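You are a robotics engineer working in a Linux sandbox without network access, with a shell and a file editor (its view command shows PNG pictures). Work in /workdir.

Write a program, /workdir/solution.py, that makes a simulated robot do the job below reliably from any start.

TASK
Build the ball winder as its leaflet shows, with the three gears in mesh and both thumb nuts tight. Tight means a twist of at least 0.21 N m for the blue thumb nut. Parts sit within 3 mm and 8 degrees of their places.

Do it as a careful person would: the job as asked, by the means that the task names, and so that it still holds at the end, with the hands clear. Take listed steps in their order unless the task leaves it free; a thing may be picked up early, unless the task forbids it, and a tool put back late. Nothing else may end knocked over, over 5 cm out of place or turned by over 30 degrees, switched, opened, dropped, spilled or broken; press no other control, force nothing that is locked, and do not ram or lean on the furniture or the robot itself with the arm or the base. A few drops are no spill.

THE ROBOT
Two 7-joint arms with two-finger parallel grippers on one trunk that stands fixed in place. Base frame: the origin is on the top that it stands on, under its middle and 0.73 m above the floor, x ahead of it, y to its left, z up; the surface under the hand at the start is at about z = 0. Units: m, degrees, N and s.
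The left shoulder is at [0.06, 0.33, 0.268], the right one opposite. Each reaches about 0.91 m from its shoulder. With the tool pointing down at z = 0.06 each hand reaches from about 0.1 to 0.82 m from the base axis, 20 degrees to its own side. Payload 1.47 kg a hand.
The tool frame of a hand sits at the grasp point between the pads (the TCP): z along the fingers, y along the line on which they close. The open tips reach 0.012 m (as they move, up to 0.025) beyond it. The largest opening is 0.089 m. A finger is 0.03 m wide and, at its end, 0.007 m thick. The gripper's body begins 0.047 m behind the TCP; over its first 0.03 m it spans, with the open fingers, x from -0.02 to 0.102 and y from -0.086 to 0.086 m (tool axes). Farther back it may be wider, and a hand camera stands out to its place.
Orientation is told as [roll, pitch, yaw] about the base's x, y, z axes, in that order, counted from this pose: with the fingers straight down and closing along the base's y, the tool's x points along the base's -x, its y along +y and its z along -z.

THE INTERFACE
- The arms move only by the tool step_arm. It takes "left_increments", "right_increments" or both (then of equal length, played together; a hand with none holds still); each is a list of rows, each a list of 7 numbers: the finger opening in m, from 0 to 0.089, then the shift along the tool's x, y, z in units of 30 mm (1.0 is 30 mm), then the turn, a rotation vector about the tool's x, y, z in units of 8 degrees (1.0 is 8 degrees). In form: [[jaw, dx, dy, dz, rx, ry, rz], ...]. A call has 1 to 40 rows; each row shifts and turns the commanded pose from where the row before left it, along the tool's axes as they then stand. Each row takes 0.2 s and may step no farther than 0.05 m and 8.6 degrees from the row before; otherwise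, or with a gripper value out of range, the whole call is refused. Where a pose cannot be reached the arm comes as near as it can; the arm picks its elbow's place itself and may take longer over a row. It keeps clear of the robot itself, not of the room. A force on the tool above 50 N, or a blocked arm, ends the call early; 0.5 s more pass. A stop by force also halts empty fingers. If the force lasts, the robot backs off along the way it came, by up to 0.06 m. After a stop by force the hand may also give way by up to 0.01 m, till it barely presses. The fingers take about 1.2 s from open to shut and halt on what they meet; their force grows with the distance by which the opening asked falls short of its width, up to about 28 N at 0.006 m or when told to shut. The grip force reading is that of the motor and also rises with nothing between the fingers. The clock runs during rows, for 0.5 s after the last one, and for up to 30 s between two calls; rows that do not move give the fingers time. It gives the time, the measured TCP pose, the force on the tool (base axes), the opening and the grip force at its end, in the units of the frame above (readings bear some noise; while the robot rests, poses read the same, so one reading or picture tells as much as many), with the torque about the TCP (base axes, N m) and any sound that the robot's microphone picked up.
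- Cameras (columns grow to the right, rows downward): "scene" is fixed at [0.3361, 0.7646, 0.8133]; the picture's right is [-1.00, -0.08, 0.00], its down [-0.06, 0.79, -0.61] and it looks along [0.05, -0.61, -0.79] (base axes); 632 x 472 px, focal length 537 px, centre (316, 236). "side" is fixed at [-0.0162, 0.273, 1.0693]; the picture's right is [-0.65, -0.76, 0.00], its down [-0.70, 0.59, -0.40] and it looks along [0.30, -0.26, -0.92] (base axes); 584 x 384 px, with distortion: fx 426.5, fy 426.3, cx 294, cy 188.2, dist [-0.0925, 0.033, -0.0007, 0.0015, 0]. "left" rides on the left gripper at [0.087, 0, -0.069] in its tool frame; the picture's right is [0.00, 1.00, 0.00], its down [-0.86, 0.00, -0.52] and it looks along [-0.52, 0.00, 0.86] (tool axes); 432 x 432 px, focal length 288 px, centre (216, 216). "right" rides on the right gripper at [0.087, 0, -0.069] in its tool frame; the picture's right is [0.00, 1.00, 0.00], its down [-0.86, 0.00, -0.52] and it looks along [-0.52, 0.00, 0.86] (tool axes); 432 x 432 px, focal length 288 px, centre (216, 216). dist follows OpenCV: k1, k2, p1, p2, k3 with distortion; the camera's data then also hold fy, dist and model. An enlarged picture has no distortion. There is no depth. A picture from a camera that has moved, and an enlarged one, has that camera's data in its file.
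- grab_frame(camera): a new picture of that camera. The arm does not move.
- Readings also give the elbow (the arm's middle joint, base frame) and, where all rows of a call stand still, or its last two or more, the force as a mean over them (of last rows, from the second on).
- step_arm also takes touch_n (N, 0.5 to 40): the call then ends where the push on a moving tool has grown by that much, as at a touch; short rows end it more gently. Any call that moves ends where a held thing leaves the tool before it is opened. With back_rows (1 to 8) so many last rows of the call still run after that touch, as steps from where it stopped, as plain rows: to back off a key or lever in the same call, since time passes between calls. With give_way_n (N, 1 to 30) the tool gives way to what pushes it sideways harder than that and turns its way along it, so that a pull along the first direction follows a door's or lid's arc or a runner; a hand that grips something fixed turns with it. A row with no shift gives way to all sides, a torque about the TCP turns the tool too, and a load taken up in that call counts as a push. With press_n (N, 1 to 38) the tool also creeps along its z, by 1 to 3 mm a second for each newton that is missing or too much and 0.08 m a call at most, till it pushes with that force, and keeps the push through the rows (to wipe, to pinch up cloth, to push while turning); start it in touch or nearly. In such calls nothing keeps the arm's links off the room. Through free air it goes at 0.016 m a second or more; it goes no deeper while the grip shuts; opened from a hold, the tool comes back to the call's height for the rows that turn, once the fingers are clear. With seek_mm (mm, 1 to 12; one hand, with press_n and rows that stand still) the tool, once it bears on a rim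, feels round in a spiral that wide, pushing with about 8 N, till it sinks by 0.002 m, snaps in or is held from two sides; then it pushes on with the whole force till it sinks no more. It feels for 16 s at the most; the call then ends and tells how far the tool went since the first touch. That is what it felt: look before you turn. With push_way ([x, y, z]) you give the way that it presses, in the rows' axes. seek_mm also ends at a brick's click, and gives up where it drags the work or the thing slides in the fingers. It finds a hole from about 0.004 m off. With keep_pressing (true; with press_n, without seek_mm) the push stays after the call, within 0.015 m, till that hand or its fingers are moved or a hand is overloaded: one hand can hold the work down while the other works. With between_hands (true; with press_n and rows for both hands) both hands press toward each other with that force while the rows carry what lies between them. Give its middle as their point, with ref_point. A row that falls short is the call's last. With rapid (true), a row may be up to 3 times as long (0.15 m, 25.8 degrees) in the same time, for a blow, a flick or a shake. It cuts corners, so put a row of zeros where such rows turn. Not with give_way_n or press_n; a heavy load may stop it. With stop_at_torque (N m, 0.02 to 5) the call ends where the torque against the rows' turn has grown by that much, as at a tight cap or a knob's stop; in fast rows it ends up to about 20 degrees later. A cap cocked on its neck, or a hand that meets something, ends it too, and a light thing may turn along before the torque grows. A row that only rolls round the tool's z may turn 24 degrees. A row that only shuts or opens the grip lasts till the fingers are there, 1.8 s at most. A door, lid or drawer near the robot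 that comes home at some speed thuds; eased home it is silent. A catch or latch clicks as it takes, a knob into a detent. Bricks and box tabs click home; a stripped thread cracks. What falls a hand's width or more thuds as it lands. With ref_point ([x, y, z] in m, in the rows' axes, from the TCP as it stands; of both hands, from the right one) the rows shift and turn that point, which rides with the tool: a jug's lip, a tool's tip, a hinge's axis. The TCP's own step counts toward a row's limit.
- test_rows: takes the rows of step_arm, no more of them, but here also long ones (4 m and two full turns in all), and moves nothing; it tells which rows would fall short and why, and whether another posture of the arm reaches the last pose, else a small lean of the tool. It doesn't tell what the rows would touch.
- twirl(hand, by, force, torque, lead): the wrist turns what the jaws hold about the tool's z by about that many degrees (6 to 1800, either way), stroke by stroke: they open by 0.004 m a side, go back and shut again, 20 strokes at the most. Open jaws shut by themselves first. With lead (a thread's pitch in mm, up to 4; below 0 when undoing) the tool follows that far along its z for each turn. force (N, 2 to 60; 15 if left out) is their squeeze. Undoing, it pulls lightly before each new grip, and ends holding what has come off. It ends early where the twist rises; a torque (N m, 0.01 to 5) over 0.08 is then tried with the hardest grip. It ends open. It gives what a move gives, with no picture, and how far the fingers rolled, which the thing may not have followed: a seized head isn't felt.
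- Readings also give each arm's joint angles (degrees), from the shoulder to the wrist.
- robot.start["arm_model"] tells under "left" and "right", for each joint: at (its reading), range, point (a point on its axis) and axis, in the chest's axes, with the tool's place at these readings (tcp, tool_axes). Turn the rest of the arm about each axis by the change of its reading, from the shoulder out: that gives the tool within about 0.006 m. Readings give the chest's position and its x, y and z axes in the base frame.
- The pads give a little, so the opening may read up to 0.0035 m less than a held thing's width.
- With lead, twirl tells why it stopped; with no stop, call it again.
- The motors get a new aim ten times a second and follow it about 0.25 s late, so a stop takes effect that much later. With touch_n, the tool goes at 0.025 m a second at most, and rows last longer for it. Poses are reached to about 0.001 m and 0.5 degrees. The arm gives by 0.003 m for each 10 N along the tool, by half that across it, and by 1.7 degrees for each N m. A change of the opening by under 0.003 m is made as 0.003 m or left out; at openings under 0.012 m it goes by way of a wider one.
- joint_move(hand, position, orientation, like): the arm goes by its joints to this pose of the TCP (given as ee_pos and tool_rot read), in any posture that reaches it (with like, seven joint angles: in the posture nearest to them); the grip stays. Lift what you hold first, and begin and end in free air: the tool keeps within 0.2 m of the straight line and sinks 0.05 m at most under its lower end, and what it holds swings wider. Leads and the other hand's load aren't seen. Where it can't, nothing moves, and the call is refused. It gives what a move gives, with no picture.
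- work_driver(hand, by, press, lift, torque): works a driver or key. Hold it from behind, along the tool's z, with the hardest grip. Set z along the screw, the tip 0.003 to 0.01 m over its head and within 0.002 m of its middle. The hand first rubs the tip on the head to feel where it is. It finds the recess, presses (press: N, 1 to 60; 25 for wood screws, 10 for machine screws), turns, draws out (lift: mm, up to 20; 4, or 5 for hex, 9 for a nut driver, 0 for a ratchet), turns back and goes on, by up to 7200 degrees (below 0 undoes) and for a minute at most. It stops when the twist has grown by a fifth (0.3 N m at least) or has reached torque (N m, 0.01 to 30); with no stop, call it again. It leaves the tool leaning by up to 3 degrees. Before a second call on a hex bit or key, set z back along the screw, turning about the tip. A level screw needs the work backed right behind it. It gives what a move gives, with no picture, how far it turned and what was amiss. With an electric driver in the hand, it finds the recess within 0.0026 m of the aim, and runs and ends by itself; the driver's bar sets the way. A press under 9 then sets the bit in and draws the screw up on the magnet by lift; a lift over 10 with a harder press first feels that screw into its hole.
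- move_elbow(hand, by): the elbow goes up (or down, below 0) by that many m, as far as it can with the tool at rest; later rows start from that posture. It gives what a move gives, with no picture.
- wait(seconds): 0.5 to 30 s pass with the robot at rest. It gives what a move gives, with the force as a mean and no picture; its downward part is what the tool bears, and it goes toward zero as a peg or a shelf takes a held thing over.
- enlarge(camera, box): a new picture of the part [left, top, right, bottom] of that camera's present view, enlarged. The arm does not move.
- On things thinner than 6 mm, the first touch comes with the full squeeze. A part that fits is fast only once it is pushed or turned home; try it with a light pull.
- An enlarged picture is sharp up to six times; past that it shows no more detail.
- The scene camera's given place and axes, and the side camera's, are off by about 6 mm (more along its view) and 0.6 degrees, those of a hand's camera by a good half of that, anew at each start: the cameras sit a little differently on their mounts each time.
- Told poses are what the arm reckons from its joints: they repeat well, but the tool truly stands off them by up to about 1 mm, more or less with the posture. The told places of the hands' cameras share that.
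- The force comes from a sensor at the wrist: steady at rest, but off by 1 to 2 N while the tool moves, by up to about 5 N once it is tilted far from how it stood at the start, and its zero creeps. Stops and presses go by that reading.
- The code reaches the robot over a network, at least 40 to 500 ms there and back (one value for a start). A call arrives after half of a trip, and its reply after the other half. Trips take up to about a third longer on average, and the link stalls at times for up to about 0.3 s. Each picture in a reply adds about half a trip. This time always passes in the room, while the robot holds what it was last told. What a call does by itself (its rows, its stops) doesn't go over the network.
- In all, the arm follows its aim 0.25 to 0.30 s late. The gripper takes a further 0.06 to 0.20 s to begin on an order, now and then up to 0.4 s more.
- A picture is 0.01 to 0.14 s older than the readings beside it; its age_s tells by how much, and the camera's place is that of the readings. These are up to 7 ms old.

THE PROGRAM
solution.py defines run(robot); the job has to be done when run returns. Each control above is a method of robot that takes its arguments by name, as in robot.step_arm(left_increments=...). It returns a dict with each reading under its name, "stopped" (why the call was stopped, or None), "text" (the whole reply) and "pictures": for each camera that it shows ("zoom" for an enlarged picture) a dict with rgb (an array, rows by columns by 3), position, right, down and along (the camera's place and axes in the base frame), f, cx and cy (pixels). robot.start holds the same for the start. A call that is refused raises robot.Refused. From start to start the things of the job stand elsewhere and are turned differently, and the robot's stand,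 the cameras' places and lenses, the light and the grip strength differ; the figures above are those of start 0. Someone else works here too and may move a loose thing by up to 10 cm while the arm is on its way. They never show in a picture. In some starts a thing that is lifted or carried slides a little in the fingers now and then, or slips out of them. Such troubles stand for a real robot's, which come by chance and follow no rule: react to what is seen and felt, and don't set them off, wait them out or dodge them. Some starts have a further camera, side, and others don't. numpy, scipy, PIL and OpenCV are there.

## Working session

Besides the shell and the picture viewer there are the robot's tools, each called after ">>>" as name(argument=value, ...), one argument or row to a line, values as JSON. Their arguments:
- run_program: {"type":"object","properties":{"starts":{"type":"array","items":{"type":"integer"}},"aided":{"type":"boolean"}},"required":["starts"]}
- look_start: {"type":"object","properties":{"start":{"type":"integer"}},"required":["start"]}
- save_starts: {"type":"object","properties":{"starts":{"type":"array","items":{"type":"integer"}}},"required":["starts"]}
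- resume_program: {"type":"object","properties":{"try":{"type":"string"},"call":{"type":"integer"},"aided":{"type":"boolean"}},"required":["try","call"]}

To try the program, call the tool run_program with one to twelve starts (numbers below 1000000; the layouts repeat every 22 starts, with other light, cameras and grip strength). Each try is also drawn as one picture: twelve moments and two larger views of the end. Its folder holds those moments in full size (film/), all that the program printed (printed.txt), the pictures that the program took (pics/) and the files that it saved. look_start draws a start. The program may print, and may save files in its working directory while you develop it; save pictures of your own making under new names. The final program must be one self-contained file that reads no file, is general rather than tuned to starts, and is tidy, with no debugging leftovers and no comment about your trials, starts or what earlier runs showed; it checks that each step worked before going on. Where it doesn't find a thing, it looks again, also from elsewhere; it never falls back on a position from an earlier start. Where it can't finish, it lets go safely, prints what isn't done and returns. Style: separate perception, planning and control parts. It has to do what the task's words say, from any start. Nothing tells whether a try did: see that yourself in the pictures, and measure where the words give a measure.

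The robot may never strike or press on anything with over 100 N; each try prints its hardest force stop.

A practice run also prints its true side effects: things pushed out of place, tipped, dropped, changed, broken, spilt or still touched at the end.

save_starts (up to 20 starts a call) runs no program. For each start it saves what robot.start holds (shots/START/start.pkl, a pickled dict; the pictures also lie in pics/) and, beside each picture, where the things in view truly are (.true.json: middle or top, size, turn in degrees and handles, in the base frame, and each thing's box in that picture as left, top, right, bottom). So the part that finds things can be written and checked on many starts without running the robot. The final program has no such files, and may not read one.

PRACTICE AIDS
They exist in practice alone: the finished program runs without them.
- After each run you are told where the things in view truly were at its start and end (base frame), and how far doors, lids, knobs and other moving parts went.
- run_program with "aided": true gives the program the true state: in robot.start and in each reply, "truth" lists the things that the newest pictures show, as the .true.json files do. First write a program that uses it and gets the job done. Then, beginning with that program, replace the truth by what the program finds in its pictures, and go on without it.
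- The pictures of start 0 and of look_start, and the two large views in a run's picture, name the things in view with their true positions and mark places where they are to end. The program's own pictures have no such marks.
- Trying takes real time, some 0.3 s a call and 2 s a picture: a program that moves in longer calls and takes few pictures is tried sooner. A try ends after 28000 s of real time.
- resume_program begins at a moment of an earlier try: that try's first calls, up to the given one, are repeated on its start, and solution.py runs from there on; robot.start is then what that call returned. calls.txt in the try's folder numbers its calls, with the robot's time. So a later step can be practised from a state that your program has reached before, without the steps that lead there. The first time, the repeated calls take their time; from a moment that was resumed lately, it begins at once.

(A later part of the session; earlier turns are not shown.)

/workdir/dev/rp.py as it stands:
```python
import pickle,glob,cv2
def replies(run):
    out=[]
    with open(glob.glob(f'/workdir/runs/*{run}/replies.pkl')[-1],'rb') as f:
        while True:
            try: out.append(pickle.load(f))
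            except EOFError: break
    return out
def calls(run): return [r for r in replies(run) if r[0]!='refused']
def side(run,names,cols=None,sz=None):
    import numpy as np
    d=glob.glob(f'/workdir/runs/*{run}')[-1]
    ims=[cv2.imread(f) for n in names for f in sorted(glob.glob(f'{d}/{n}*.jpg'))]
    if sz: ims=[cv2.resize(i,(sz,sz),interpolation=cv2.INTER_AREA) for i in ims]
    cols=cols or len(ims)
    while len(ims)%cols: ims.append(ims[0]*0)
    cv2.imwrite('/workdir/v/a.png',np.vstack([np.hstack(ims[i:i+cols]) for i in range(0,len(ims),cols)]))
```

>>> run_program(
  starts=[11,21,5,4,7,12,15,16],
)

```text
start 11: the program ran to its end; ended at 1775 s after 950 calls; force stops 0; side effects: none; picture: runs/030_start11/film.png
truly, at the start (base frame, m): flanged brass bush middle [0.151, 0.275, 0.01], turned -135.0 degrees; flanged brass bush middle [0.478, 0.216, 0.024], turned 49.0 degrees; flanged brass bush middle [0.386, 0.388, 0.024], turned -164.0 degrees; large crank gear middle [0.338, 0.3, 0.035], turned -91.0 degrees; white idler gear middle [0.509, 0.428, 0.022], turned -132.0 degrees; black spool gear middle [0.415, 0.457, 0.023], turned 9.0 degrees; steel axle washer middle [0.225, 0.13, 0.019], turned -90.0 degrees; steel axle washer middle [0.225, 0.07, 0.019], turned -90.0 degrees; crank grip middle [0.273, 0.416, 0.037], turned -42.0 degrees; slanted spool head middle [0.461, -0.224, 0.064], turned 109.0 degrees; spool disc middle [0.423, -0.386, 0.019], turned 4.0 degrees; winding spool middle [0.275, -0.214, 0.048], turned -36.0 degrees; wire yarn guide middle [0.335, -0.34, 0.08], turned -90.0 degrees; green tension post middle [0.485, -0.046, 0.035], turned -44.0 degrees; green tension post middle [0.509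, -0.078, 0.035], turned 172.0 degrees; blue thumb nut middle [0.192, -0.217, 0.02], turned 141.0 degrees
truly, at the end (base frame, m): flanged brass bush middle [0.355, 0.112, 0.044], turned 168.0 degrees; flanged brass bush middle [0.355, -0.026, 0.044], turned -146.0 degrees; flanged brass bush middle [0.355, 0.027, 0.044], turned 163.0 degrees; large crank gear middle [0.355, 0.112, 0.059], turned -90.0 degrees; white idler gear middle [0.355, 0.026, 0.045], turned -116.0 degrees; black spool gear middle [0.355, -0.025, 0.047], turned -90.0 degrees; steel axle washer middle [0.355, 0.112, 0.06], turned -136.0 degrees; steel axle washer middle [0.355, 0.027, 0.06], turned -135.0 degrees; crank grip middle [0.356, 0.152, 0.072], turned -100.0 degrees; slanted spool head middle [0.356, -0.029, 0.104], turned -90.0 degrees; spool disc middle [0.356, -0.03, 0.114], turned 5.0 degrees; winding spool middle [0.356, -0.05, 0.158], turned -96.0 degrees; wire yarn guide middle [0.298, -0.086, 0.083], turned 90.0 degrees; green tension post middle [0.293, -0.042, 0.04], turned 45.0 degrees; green tension post middle [0.293, 0.0, 0.04], turned 172.0 degrees; blue thumb nut middle [0.355, 0.112, 0.072], turned 47.0 degrees
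The ball winder is built.

start 21: the program ran to its end; ended at 2116 s after 1161 calls; force stops 0; side effects: none; picture: runs/030_start21/film.png
truly, at the start (base frame, m): flanged brass bush middle [0.459, 0.087, 0.024], turned -70.0 degrees; flanged brass bush middle [0.202, 0.226, 0.024], turned -77.0 degrees; flanged brass bush middle [0.153, 0.0, 0.01], turned 89.0 degrees; large crank gear middle [0.401, 0.252, 0.035], turned 25.0 degrees; white idler gear middle [0.474, 0.429, 0.02], turned -113.0 degrees; black spool gear middle [0.215, 0.346, 0.023], turned -167.0 degrees; steel axle washer middle [0.225, 0.08, 0.019], turned -90.0 degrees; steel axle washer middle [0.225, 0.02, 0.019], turned -90.0 degrees; crank grip middle [0.525, 0.289, 0.037], turned -109.0 degrees; slanted spool head middle [0.432, -0.335, 0.064], turned -23.0 degrees; spool disc middle [0.468, -0.434, 0.019], turned 136.0 degrees; winding spool middle [0.531, -0.053, 0.048], turned 116.0 degrees; wire yarn guide middle [0.335, -0.39, 0.08], turned -90.0 degrees; green tension post middle [0.179, -0.309, 0.026], turned 155.0 degrees; green tension post middle [0.172, -0.217, 0.026], turned 146.0 degrees; blue thumb nut middle [0.166, -0.356, 0.014], turned 95.0 degrees
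truly, at the end (base frame, m): flanged brass bush middle [0.356, -0.075, 0.044], turned -115.0 degrees; flanged brass bush middle [0.356, -0.022, 0.044], turned 43.0 degrees; flanged brass bush middle [0.356, 0.062, 0.044], turned -45.0 degrees; large crank gear middle [0.356, 0.062, 0.059], turned -90.0 degrees; white idler gear middle [0.356, -0.022, 0.045], turned -13.0 degrees; black spool gear middle [0.356, -0.075, 0.047], turned 0.0 degrees; steel axle washer middle [0.355, -0.023, 0.06], turned -120.0 degrees; steel axle washer middle [0.356, 0.062, 0.06], turned 46.0 degrees; crank grip middle [0.356, 0.103, 0.072], turned -38.0 degrees; slanted spool head middle [0.356, -0.079, 0.104], turned -90.0 degrees; spool disc middle [0.357, -0.079, 0.114], turned -141.0 degrees; winding spool middle [0.356, -0.1, 0.158], turned 21.0 degrees; wire yarn guide middle [0.299, -0.135, 0.083], turned -88.0 degrees; green tension post middle [0.294, -0.091, 0.04], turned -98.0 degrees; green tension post middle [0.293, -0.049, 0.04], turned -79.0 degrees; blue thumb nut middle [0.355, 0.062, 0.072], turned 161.0 degrees
The ball winder is built.

start 5: the program ran to its end; ended at 1814 s after 838 calls; force stops 0; side effects: none; picture: runs/030_start5/film.png
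truly, at the start (base frame, m): flanged brass bush middle [0.179, 0.507, 0.024], turned -156.0 degrees; flanged brass bush middle [0.23, 0.455, 0.024], turned -5.0 degrees; flanged brass bush middle [0.428, 0.106, 0.024], turned -42.0 degrees; large crank gear middle [0.415, 0.319, 0.035], turned 2.0 degrees; white idler gear middle [0.47, 0.471, 0.022], turned -112.0 degrees; black spool gear middle [0.254, 0.535, 0.02], turned 98.0 degrees; steel axle washer middle [0.175, 0.18, 0.019], turned -90.0 degrees; steel axle washer middle [0.175, 0.12, 0.019], turned -90.0 degrees; crank grip middle [0.325, 0.514, 0.037], turned 63.0 degrees; slanted spool head middle [0.353, -0.203, 0.064], turned 17.0 degrees; spool disc middle [0.443, -0.015, 0.019], turned -96.0 degrees; winding spool middle [0.225, -0.258, 0.048], turned -93.0 degrees; wire yarn guide middle [0.285, -0.29, 0.08], turned -90.0 degrees; green tension post middle [0.31, -0.095, 0.035], turned 145.0 degrees; green tension post middle [0.18, -0.181, 0.035], turned 165.0 degrees; blue thumb nut middle [0.121, 0.201, 0.012], turned -130.0 degrees
truly, at the end (base frame, m): flanged brass bush middle [0.305, 0.077, 0.044], turned 39.0 degrees; flanged brass bush middle [0.305, 0.162, 0.044], turned -51.0 degrees; flanged brass bush middle [0.305, 0.024, 0.044], turned 19.0 degrees; large crank gear middle [0.305, 0.161, 0.059], turned -90.0 degrees; white idler gear middle [0.305, 0.076, 0.045], turned -39.0 degrees; black spool gear middle [0.306, 0.024, 0.047], turned 89.0 degrees; steel axle washer middle [0.305, 0.077, 0.06], turned 8.0 degrees; crank grip middle [0.306, 0.203, 0.072], turned -77.0 degrees; slanted spool head middle [0.306, 0.019, 0.104], turned -91.0 degrees; spool disc middle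 [0.306, 0.019, 0.114], turned 146.0 degrees; winding spool middle [0.305, -0.001, 0.158], turned -109.0 degrees; wire yarn guide middle [0.249, -0.036, 0.083], turned 90.0 degrees; green tension post middle [0.243, 0.008, 0.04], turned 44.0 degrees; green tension post middle [0.243, 0.05, 0.04], turned -14.0 degrees; blue thumb nut middle [0.306, 0.162, 0.072], turned 105.0 degrees; blue thumb nut middle [0.305, 0.077, 0.072], turned -47.0 degrees
The ball winder is built.

start 4: the program ran to its end; ended at 1300 s after 840 calls; force stops 0; side effects: none; picture: runs/030_start4/film.png
truly, at the start (base frame, m): flanged brass bush middle [0.187, 0.22, 0.024], turned 124.0 degrees; flanged brass bush middle [0.17, 0.114, 0.015], turned -179.0 degrees; flanged brass bush middle [0.423, 0.116, 0.024], turned 153.0 degrees; large crank gear middle [0.366, 0.354, 0.035], turned 178.0 degrees; white idler gear middle [0.487, 0.196, 0.022], turned 87.0 degrees; black spool gear middle [0.226, 0.297, 0.023], turned 18.0 degrees; steel axle washer middle [0.225, 0.03, 0.019], turned -90.0 degrees; steel axle washer middle [0.225, -0.03, 0.019], turned -90.0 degrees; crank grip middle [0.529, 0.299, 0.037], turned 86.0 degrees; slanted spool head middle [0.535, -0.367, 0.064], turned 145.0 degrees; spool disc middle [0.302, -0.319, 0.019], turned -145.0 degrees; winding spool middle [0.484, -0.302, 0.048], turned -110.0 degrees; wire yarn guide middle [0.335, -0.44, 0.08], turned -90.0 degrees; green tension post middle [0.501, -0.192, 0.035], turned -16.0 degrees; green tension post middle [0.173, -0.42, 0.026], turned 171.0 degrees; blue thumb nut middle [0.174, -0.135, 0.014], turned -18.0 degrees
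truly, at the end (base frame, m): flanged brass bush middle [0.355, 0.012, 0.044], turned -150.0 degrees; flanged brass bush middle [0.355, -0.073, 0.044], turned 47.0 degrees; flanged brass bush middle [0.355, -0.126, 0.044], turned 62.0 degrees; large crank gear middle [0.354, 0.012, 0.059], turned -91.0 degrees; white idler gear middle [0.355, -0.073, 0.046], turned 146.0 degrees; black spool gear middle [0.355, -0.126, 0.047], turned 85.0 degrees; steel axle washer middle [0.355, -0.073, 0.061], turned 165.0 degrees; steel axle washer middle [0.229, -0.04, 0.021], turned 180.0 degrees; crank grip middle [0.529, 0.299, 0.037], turned 86.0 degrees; slanted spool head middle [0.535, -0.367, 0.064], turned 145.0 degrees; spool disc middle [0.302, -0.319, 0.019], turned -145.0 degrees; winding spool middle [0.484, -0.302, 0.048], turned -110.0 degrees; wire yarn guide middle [0.335, -0.44, 0.08], turned -90.0 degrees; green tension post middle [0.501, -0.192, 0.035], turned -16.0 degrees; green tension post middle [0.173, -0.42, 0.026], turned 171.0 degrees; blue thumb nut middle [0.174, -0.135, 0.014], turned -18.0 degrees
Stopped: the washer is nowhere to be seen.  Not done: washer on the crank axle, thumb nut on the idler axle, thumb nut on the crank axle, crank grip, spool head, spool disc, winding spool, inner tension post, outer tension post, yarn guide.

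start 7: the program ran to its end; ended at 1757 s after 868 calls; force stops 0; side effects: none; picture: runs/030_start7/film.png
truly, at the start (base frame, m): flanged brass bush middle [0.362, 0.376, 0.024], turned -94.0 degrees; flanged brass bush middle [0.473, 0.297, 0.024], turned -142.0 degrees; flanged brass bush middle [0.445, 0.126, 0.024], turned 73.0 degrees; large crank gear middle [0.331, 0.278, 0.035], turned -95.0 degrees; white idler gear middle [0.176, 0.41, 0.02], turned 88.0 degrees; black spool gear middle [0.212, 0.146, 0.023], turned -122.0 degrees; steel axle washer middle [0.225, 0.08, 0.019], turned -90.0 degrees; steel axle washer middle [0.225, 0.02, 0.019], turned -90.0 degrees; crank grip middle [0.495, 0.168, 0.037], turned 119.0 degrees; slanted spool head middle [0.431, -0.405, 0.064], turned 69.0 degrees; spool disc middle [0.531, -0.392, 0.019], turned -54.0 degrees; winding spool middle [0.322, -0.275, 0.048], turned -84.0 degrees; wire yarn guide middle [0.335, -0.39, 0.08], turned -90.0 degrees; green tension post middle [0.517, -0.289, 0.035], turned 119.0 degrees; green tension post middle [0.244, -0.123, 0.035], turned -45.0 degrees; blue thumb nut middle [0.21, -0.173, 0.02], turned 73.0 degrees
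truly, at the end (base frame, m): flanged brass bush middle [0.355, 0.061, 0.044], turned 132.0 degrees; flanged brass bush middle [0.355, -0.077, 0.044], turned 46.0 degrees; flanged brass bush middle [0.355, -0.023, 0.044], turned 178.0 degrees; large crank gear middle [0.355, 0.061, 0.059], turned -90.0 degrees; white idler gear middle [0.355, -0.024, 0.045], turned 87.0 degrees; black spool gear middle [0.355, -0.077, 0.047], turned -90.0 degrees; steel axle washer middle [0.355, -0.024, 0.06], turned -136.0 degrees; steel axle washer middle [0.354, 0.061, 0.06], turned 26.0 degrees; crank grip middle [0.355, 0.102, 0.072], turned 11.0 degrees; slanted spool head middle [0.355, -0.081, 0.104], turned -90.0 degrees; spool disc middle [0.355, -0.081, 0.114], turned 10.0 degrees; winding spool middle [0.355, -0.102, 0.158], turned 122.0 degrees; wire yarn guide middle [0.299, -0.137, 0.083], turned -89.0 degrees; green tension post middle [0.292, -0.051, 0.04], turned 74.0 degrees; green tension post middle [0.292, -0.093, 0.04], turned -135.0 degrees; blue thumb nut middle [0.355, 0.061, 0.072], turned 67.0 degrees
The ball winder is built.

start 12: the program ran to its end; ended at 1742 s after 876 calls; force stops 0; side effects: none; picture: runs/030_start12/film.png
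truly, at the start (base frame, m): flanged brass bush middle [0.318, 0.483, 0.015], turned -135.0 degrees; flanged brass bush middle [0.453, 0.146, 0.024], turned -11.0 degrees; flanged brass bush middle [0.122, -0.026, 0.019], turned -131.0 degrees; large crank gear middle [0.3, 0.31, 0.035], turned -90.0 degrees; white idler gear middle [0.177, 0.295, 0.022], turned 159.0 degrees; black spool gear middle [0.141, 0.459, 0.023], turned 30.0 degrees; steel axle washer middle [0.175, 0.13, 0.019], turned -90.0 degrees; steel axle washer middle [0.175, 0.07, 0.019], turned -90.0 degrees; crank grip middle [0.179, 0.369, 0.037], turned -57.0 degrees; slanted spool head middle [0.138, -0.16, 0.064], turned -64.0 degrees; spool disc middle [0.432, -0.092, 0.019], turned 103.0 degrees; winding spool middle [0.208, -0.138, 0.048], turned 106.0 degrees; wire yarn guide middle [0.285, -0.34, 0.08], turned -90.0 degrees; green tension post middle [0.484, -0.278, 0.035], turned 156.0 degrees; green tension post middle [0.317, -0.287, 0.035], turned -83.0 degrees; blue thumb nut middle [0.276, 0.215, 0.02], turned -12.0 degrees
truly, at the end (base frame, m): flanged brass bush middle [0.305, 0.026, 0.044], turned -126.0 degrees; flanged brass bush middle [0.305, -0.026, 0.044], turned 23.0 degrees; flanged brass bush middle [0.305, 0.111, 0.044], turned -117.0 degrees; large crank gear middle [0.305, 0.111, 0.059], turned -90.0 degrees; white idler gear middle [0.305, 0.027, 0.045], turned -112.0 degrees; black spool gear middle [0.306, -0.027, 0.047], turned -1.0 degrees; steel axle washer middle [0.305, 0.111, 0.06], turned 100.0 degrees; steel axle washer middle [0.305, 0.026, 0.06], turned 3.0 degrees; slanted spool head middle [0.306, -0.031, 0.104], turned -90.0 degrees;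 spool disc middle [0.306, -0.031, 0.114], turned -11.0 degrees; winding spool middle [0.306, -0.052, 0.158], turned -71.0 degrees; wire yarn guide middle [0.249, -0.087, 0.083], turned 89.0 degrees; green tension post middle [0.243, -0.001, 0.04], turned -128.0 degrees; green tension post middle [0.243, -0.043, 0.04], turned 7.0 degrees; blue thumb nut middle [0.305, 0.027, 0.072], turned 24.0 degrees; blue thumb nut middle [0.305, 0.111, 0.072], turned -143.0 degrees
The ball winder is built.

start 15: the program ran to its end; ended at 1941 s after 1118 calls; force stops 0; side effects: none; picture: runs/030_start15/film.png
truly, at the start (base frame, m): flanged brass bush middle [0.259, 0.334, 0.024], turned 85.0 degrees; flanged brass bush middle [0.494, 0.345, 0.024], turned -47.0 degrees; flanged brass bush middle [0.489, 0.229, 0.024], turned 77.0 degrees; large crank gear middle [0.35, 0.31, 0.035], turned -90.0 degrees; white idler gear middle [0.225, 0.469, 0.022], turned 173.0 degrees; black spool gear middle [0.493, 0.475, 0.022], turned 138.0 degrees; steel axle washer middle [0.225, 0.13, 0.019], turned -90.0 degrees; steel axle washer middle [0.225, 0.07, 0.019], turned -90.0 degrees; crank grip middle [0.536, 0.284, 0.037], turned 27.0 degrees; slanted spool head middle [0.393, -0.307, 0.064], turned 37.0 degrees; spool disc middle [0.189, -0.133, 0.019], turned 88.0 degrees; winding spool middle [0.218, -0.028, 0.048], turned -179.0 degrees; wire yarn guide middle [0.335, -0.34, 0.08], turned -90.0 degrees; green tension post middle [0.177, 0.043, 0.026], turned 41.0 degrees; green tension post middle [0.431, -0.238, 0.035], turned 98.0 degrees; blue thumb nut middle [0.505, -0.111, 0.02], turned 19.0 degrees
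truly, at the end (base frame, m): flanged brass bush middle [0.355, 0.027, 0.044], turned -154.0 degrees; flanged brass bush middle [0.355, 0.111, 0.044], turned -120.0 degrees; flanged brass bush middle [0.355, -0.026, 0.044], turned 14.0 degrees; large crank gear middle [0.355, 0.111, 0.059], turned -89.0 degrees; white idler gear middle [0.354, 0.027, 0.045], turned -39.0 degrees; black spool gear middle [0.355, -0.026, 0.047], turned 180.0 degrees; steel axle washer middle [0.355, 0.111, 0.06], turned 45.0 degrees; steel axle washer middle [0.355, 0.027, 0.06], turned 45.0 degrees; crank grip middle [0.354, 0.152, 0.072], turned 72.0 degrees; slanted spool head middle [0.355, -0.03, 0.104], turned -90.0 degrees; spool disc middle [0.355, -0.03, 0.114], turned -2.0 degrees; winding spool middle [0.355, -0.051, 0.158], turned 91.0 degrees; wire yarn guide middle [0.299, -0.087, 0.083], turned 90.0 degrees; green tension post middle [0.293, -0.043, 0.04], turned -34.0 degrees; green tension post middle [0.293, 0.0, 0.04], turned 157.0 degrees; blue thumb nut middle [0.355, 0.027, 0.072], turned -15.0 degrees
The ball winder is built.

start 16: the program ran to its end; ended at 1458 s after 802 calls; force stops 0; side effects: none; picture: runs/030_start16/film.png
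truly, at the start (base frame, m): flanged brass bush middle [0.172, 0.249, 0.015], turned -67.0 degrees; flanged brass bush middle [0.228, 0.075, 0.024], turned 170.0 degrees; flanged brass bush middle [0.212, 0.385, 0.019], turned 176.0 degrees; large crank gear middle [0.338, 0.223, 0.035], turned 96.0 degrees; white idler gear middle [0.479, 0.132, 0.022], turned 54.0 degrees; black spool gear middle [0.357, 0.377, 0.021], turned 26.0 degrees; steel axle washer middle [0.225, 0.03, 0.019], turned -90.0 degrees; steel axle washer middle [0.225, -0.03, 0.019], turned -90.0 degrees; crank grip middle [0.526, 0.31, 0.037], turned -116.0 degrees; slanted spool head middle [0.473, -0.22, 0.064], turned 149.0 degrees; spool disc middle [0.44, -0.448, 0.019], turned -74.0 degrees; winding spool middle [0.343, -0.242, 0.048], turned 2.0 degrees; wire yarn guide middle [0.335, -0.44, 0.08], turned -90.0 degrees; green tension post middle [0.198, -0.275, 0.035], turned 25.0 degrees; green tension post middle [0.454, -0.101, 0.035], turned 76.0 degrees; blue thumb nut middle [0.437, -0.319, 0.02], turned -168.0 degrees
truly, at the end (base frame, m): flanged brass bush middle [0.355, 0.012, 0.044], turned -71.0 degrees; flanged brass bush middle [0.355, -0.126, 0.044], turned -159.0 degrees; flanged brass bush middle [0.355, -0.073, 0.044], turned 25.0 degrees; large crank gear middle [0.355, 0.012, 0.059], turned -89.0 degrees; white idler gear middle [0.355, -0.073, 0.045], turned -65.0 degrees; black spool gear middle [0.355, -0.125, 0.047], turned 1.0 degrees; steel axle washer middle [0.355, 0.011, 0.06], turned 40.0 degrees; steel axle washer middle [0.355, -0.073, 0.06], turned 119.0 degrees; crank grip middle [0.354, 0.052, 0.072], turned 94.0 degrees; slanted spool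 head middle [0.355, -0.129, 0.104], turned -89.0 degrees; spool disc middle [0.355, -0.13, 0.114], turned 108.0 degrees; winding spool middle [0.355, -0.15, 0.158], turned 109.0 degrees; wire yarn guide middle [0.299, -0.187, 0.083], turned -90.0 degrees; green tension post middle [0.293, -0.101, 0.04], turned 130.0 degrees; green tension post middle [0.293, -0.142, 0.04], turned -179.0 degrees; blue thumb nut middle [0.355, -0.073, 0.072], turned -70.0 degrees
The ball winder is built.
```

```bash
cd /workdir/runs; sed -n '/washer on the idler/,$p' 030_start4/notes.txt | cut -c1-220 | head -70
```

```text
#350 ===== washer on the idler axle
#353 plan washer on the idler axle left direct cost 1.8 (0.00 0.00 23.44) tilt 180.00@0 yaw 180.0
#362 remeasure washer 1 score 0.77 0.77 support 0.72 0.72 (224.34 -30.14 17.35) tilt 0.04@5 yaw -0.0 -> (224.90 -30.66 18.71) tilt 0.00@-180 yaw 0.0 OK
#365 remeasure washer 2 score 0.76 0.76 support 0.75 0.78 (224.90 -30.66 18.71) tilt 0.00@-180 yaw 0.0 -> (224.78 -30.90 18.70) tilt 0.00@-19 yaw 0.0 OK
#368 gripped washer True opening 3.0 of 26.0 (0.31 8.17 27.40) tilt 178.57@-102 yaw 179.7 F [  0.4 -12.6  -0.1]
#370 TROUBLE the fingers did not close on the washer
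#371 plan washer on the idler axle left direct cost 1.8 (0.00 0.00 23.44) tilt 180.00@0 yaw -150.0
#375 gone washer (224.78 -30.90 18.70) tilt 0.00@-19 yaw 0.0
#375 search washer
#392    candidate 0.07 (361.00 -64.92 48.80) tilt 21.12@45 yaw -2.0
#392    candidate 0.07 (346.31 -88.65 45.20) tilt 0.01@-39 yaw 0.0
#399    candidate 0.11 (352.17 -84.35 48.00) tilt 20.78@-132 yaw -1.7
#399    candidate 0.06 (341.55 -72.24 50.69) tilt 21.61@134 yaw 2.0
#400 POSTURE [ 61.  -0.   4. 122.  -2.  59. -24.] [ 79.   0. -14. 122.  -2.  59. -24.]
#407    candidate 0.11 (352.17 -84.35 48.00) tilt 20.78@-132 yaw -1.7
#407    candidate 0.06 (341.55 -72.24 50.69) tilt 21.61@134 yaw 2.0
#415    candidate 0.06 (344.36 -78.92 47.17) tilt 21.85@-176 yaw -0.0
#428 POSTURE [  39.   -3.  -10.  118.    9.   90. -151.] [  26.   -3.    4.  118.    9.   90. -151.]
#444    candidate 0.08 (348.20 -83.39 48.60) tilt 22.04@-135 yaw -2.2
#446 POSTURE [ 19.  -2.  -6. 104.  11.  88. -51.] [ 30.  -2. -18. 104.  11.  88. -51.]
#456 POSTURE [  48.   -5.  -23.  122.   11.   91. -157.] [  38.   -4.  -13.  122.   12.   91. -158.]
#482    candidate 0.08 (347.80 -84.24 49.13) tilt 21.27@-180 yaw -0.0
#482    candidate 0.06 (358.80 -60.38 45.20) tilt 0.01@-150 yaw -0.0
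#509    candidate 0.06 (352.97 -59.69 49.96) tilt 19.82@136 yaw 1.8
#509    candidate 0.05 (344.91 -80.88 48.58) tilt 20.69@-177 yaw -0.0
#536    candidate 0.10 (16.05 -36.54 8.00) tilt 0.00@-64 yaw 0.0
#536    candidate 0.06 (344.58 -81.48 48.74) tilt 19.76@-179 yaw 0.0
#566    candidate 0.10 (16.05 -36.54 8.00) tilt 0.00@-64 yaw 0.0
#566    candidate 0.06 (347.16 -61.84 49.59) tilt 20.71@137 yaw 2.0
#590    candidate 0.10 (16.05 -36.54 8.00) tilt 0.00@-64 yaw 0.0
#590    candidate 0.06 (347.16 -61.84 49.59) tilt 20.71@137 yaw 2.0
#590 plan washer on the idler axle right direct cost 2.0 (0.00 0.00 23.44) tilt 180.00@0 yaw 180.0
#599 remeasure washer 1 score 0.75 0.75 support 0.70 0.70 (224.38 30.01 17.35) tilt 0.04@9 yaw -0.0 -> (224.32 29.61 17.02) tilt 0.00@-39 yaw -0.0 OK
#602 remeasure washer 2 score 0.75 0.77 support 0.71 0.78 (224.32 29.61 17.02) tilt 0.00@-39 yaw -0.0 -> (224.16 29.62 17.19) tilt 0.00@-94 yaw -0.0 OK
#605 gripped washer True opening 25.8 of 26.0 (0.40 0.20 23.81) tilt 179.78@-63 yaw 179.7 F [ 0.6 -0.1  0.1]
#608 in hand washer support 0.88 (0.29 -0.29 -0.43) tilt 0.21@-78 yaw -0.0
#614 sight support 0.60 [-0.46 -0.03 0.44] sd [0.07 0.07 0.13]
#615 in hand washer support 0.82 (0.02 0.01 -0.01) tilt 0.11@11 yaw -0.0
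#616 lined up (0.07 0.02 16.66) tilt 0.18@105 yaw 0.0 F [ 0.5 -0.1 -0.4]
#617 slid (-0.83 0.28 -0.24) tilt 0.18@105 yaw 0.1 dF [ 0.5 -0.1  0.2] 
#619 in hand washer support 0.85 (0.01 -0.02 -0.02) tilt 0.09@-166 yaw -0.0
#619    left (-0.99 0.33 -0.05) tilt 0.16@102 yaw 0.1
#624 seated washer 1 score 0.24 support 0.77 (0.08 -0.32 0.60) tilt 0.55@137 yaw 0.0
#624 ===== washer on the crank axle
#624 search washer
#637    candidate 0.08 (352.75 -84.94 48.14) tilt 20.44@-134 yaw -1.8
#637    candidate 0.08 (341.41 -77.66 47.53) tilt 20.49@179 yaw 0.0
#644    candidate 0.10 (351.88 -84.33 48.56) tilt 20.62@-135 yaw -1.9
#644    candidate 0.07 (340.99 -77.59 47.33) tilt 21.39@179 yaw 0.0
#645 POSTURE [ 61.  -0.   4. 123.  -3.  58. -24.] [ 79.   0. -14. 122.  -3.  59. -24.]
#652    candidate 0.09 (342.70 -86.53 47.95) tilt 19.16@-143 yaw -2.0
#652    candidate 0.07 (356.13 -62.40 48.20) tilt 20.84@87 yaw -0.4
#660    candidate 0.07 (340.90 -77.52 47.40) tilt 21.29@179 yaw 0.0
#673 POSTURE [  39.   -2.  -10.  118.    9.   90. -151.] [  25.   -2.    4.  117.    9.   90. -151.]
#689    candidate 0.06 (341.74 -71.48 50.02) tilt 22.13@132 yaw 2.0
#727    candidate 0.08 (346.75 -84.22 49.95) tilt 20.94@-180 yaw -0.0
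#727    candidate 0.08 (359.24 -59.68 49.22) tilt 21.16@95 yaw 0.6
#754    candidate 0.07 (344.54 -79.46 47.55) tilt 20.44@-175 yaw -0.0
#754    candidate 0.05 (346.79 -64.14 48.44) tilt 21.92@136 yaw 2.2
#782    candidate 0.06 (347.44 -82.28 48.14) tilt 21.04@-177 yaw -0.0
#782    candidate 0.05 (347.12 -62.48 45.20) tilt 0.00@90 yaw 0.0
#812    candidate 0.06 (347.44 -82.28 48.14) tilt 21.04@-177 yaw -0.0
#812    candidate 0.05 (346.55 -64.50 48.24) tilt 21.82@135 yaw 2.1
#837    candidate 0.06 (347.44 -82.28 48.14) tilt 21.04@-177 yaw -0.0
#837    candidate 0.05 (347.12 -62.48 45.20) tilt 0.00@90 yaw 0.0
```

```bash
cd /workdir/dev; grep -E "^#3(5[4-9]|6[0-9]|7[0-5]) " ../runs/030_start4/trace.txt | cut -c1-260; ls ../runs/030_start4/o03[5-9]*; python3 -c "
import rp,cv2,numpy as np
c=rp.calls('030_start4')
ims=[]
for i in range(355,395):
    for k,p in c[i][2].get('pictures',{}).items():
        if c[i][0] in('grab_frame','enlarge'):
            im=cv2.imdecode(p['rgb'],1)[...,::-1].copy(); im=cv2.resize(im,(432,432)); cv2.putText(im,str(i),(3,18),0,.6,(0,255,255),1); ims.append(im)
ims=ims[:8]
while len(ims)<8: ims.append(ims[0]*0)
cv2.imwrite('/workdir/v/a.png',np.vstack([np.hstack(ims[:4]),np.hstack(ims[4:])]))
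"
```

```text
#354 533.0 joint_move left 0 {} [346.30 321.20 346.80] [-6.5, 4.9, -72.5] F [0.3, -0.5, -0.3] M [0.07, 0.05, -0.02] jaw 0.038 0.1 None 
#355 534.9 joint_move left 0 {} [369.20 237.70 308.40] [-5.7, -1.8, -144.2] F [0.3, -0.6, -0.4] M [0.09, 0.06, -0.01] jaw 0.038 0.1 None 
#356 536.8 joint_move left 0 {} [358.10 141.30 268.20] [-1.1, -3.8, 144.1] F [0.5, -0.5, -0.4] M [0.07, 0.08, -0.01] jaw 0.038 0.1 None 
#357 538.6 joint_move left 0 {} [309.40 46.30 226.70] [1.2, -1.7, 71.9] F [0.3, -0.4, -0.5] M [0.07, 0.06, 0.0] jaw 0.038 0.1 None 
#358 540.6 joint_move left 0 {} [224.20 -29.90 183.90] [-0.1, 0.0, -0.1] F [0.6, -0.6, -0.4] M [0.09, 0.08, 0.0] jaw 0.038 0.1 None 
#359 542.0 step_arm left 1 {} [224.40 -29.80 183.90] [-0.1, 0.0, 0.0] F [0.4, -0.6, -0.6] M [0.08, 0.06, -0.01] jaw 0.0353 0.0 None 
#360 543.3 wait left 0 {'seconds': 0.6} [224.40 -29.80 183.90] [-0.1, 0.0, 0.0] F [0.5, -0.6, -0.6] M [0.09, 0.07, -0.01] jaw 0.0353 0.1 None 
#363 546.0 step_arm left 7 {} [224.50 -30.40 61.40] [-0.1, 0.0, 0.0] F [0.3, -0.6, -0.5] M [0.09, 0.05, 0.0] jaw 0.0353 0.1 None 
#364 547.2 wait left 0 {'seconds': 0.6} [224.20 -30.40 61.60] [-0.1, 0.0, -0.1] F [0.3, -0.8, -0.5] M [0.12, 0.05, 0.01] jaw 0.0353 0.1 None 
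#366 548.6 step_arm left 1 {} [224.70 -31.30 62.20] [-0.1, 0.0, -0.1] F [0.2, -0.5, -0.6] M [0.07, 0.04, 0.0] jaw 0.0353 0.0 None 
#367 550.5 step_arm left 6 {'touch_n': 6} [224.20 -31.00 42.60] [-0.1, 0.0, -0.1] F [0.5, -0.5, -0.4] M [0.07, 0.08, 0.0] jaw 0.0353 0.1 None 
#368 552.1 step_arm left 1 {} [224.90 -38.40 46.30] [-1.4, -0.3, -0.3] F [0.4, -12.6, -0.1] M [-0.32, 0.05, 0.0] jaw 0.003 25.1 None 
#369 554.0 step_arm left 1 {} [224.90 -38.60 46.20] [-1.5, -0.3, -0.3] F [0.4, -0.5, -0.2] M [0.06, 0.07, -0.01] jaw 0.0361 0.0 None 
#370 555.0 step_arm left 2 {} [223.90 -31.00 62.80] [0.0, -0.1, 0.1] F [0.3, -0.8, -0.5] M [0.11, 0.05, -0.01] jaw 0.0361 0.1 None 
#371 557.1 step_arm left 7 {} [224.70 -30.90 184.70] [0.0, -0.1, 0.1] F [0.4, -0.8, -0.6] M [0.11, 0.07, 0.0] jaw 0.0361 0.1 None 
#372 561.9 joint_move left 0 {} [224.70 -31.10 184.60] [0.2, -0.1, 29.9] F [0.4, -0.6, -0.4] M [0.09, 0.07, -0.01] jaw 0.0361 0.1 None 
#373 562.7 step_arm left 1 {} [224.80 -31.00 184.80] [0.2, -0.1, 29.9] F [0.5, -0.5, -0.4] M [0.07, 0.08, 0.0] jaw 0.0361 0.1 None 
#374 564.0 wait left 0 {'seconds': 0.6} [224.80 -31.00 184.70] [0.2, -0.1, 29.8] F [0.5, -0.6, -0.3] M [0.09, 0.09, 0.0] jaw 0.0361 0.1 None 
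../runs/030_start4/o0350_seated.jpg
../runs/030_start4/o0362_loose.jpg
../runs/030_start4/o0365_loose.jpg
../runs/030_start4/o0375_gone.jpg
```

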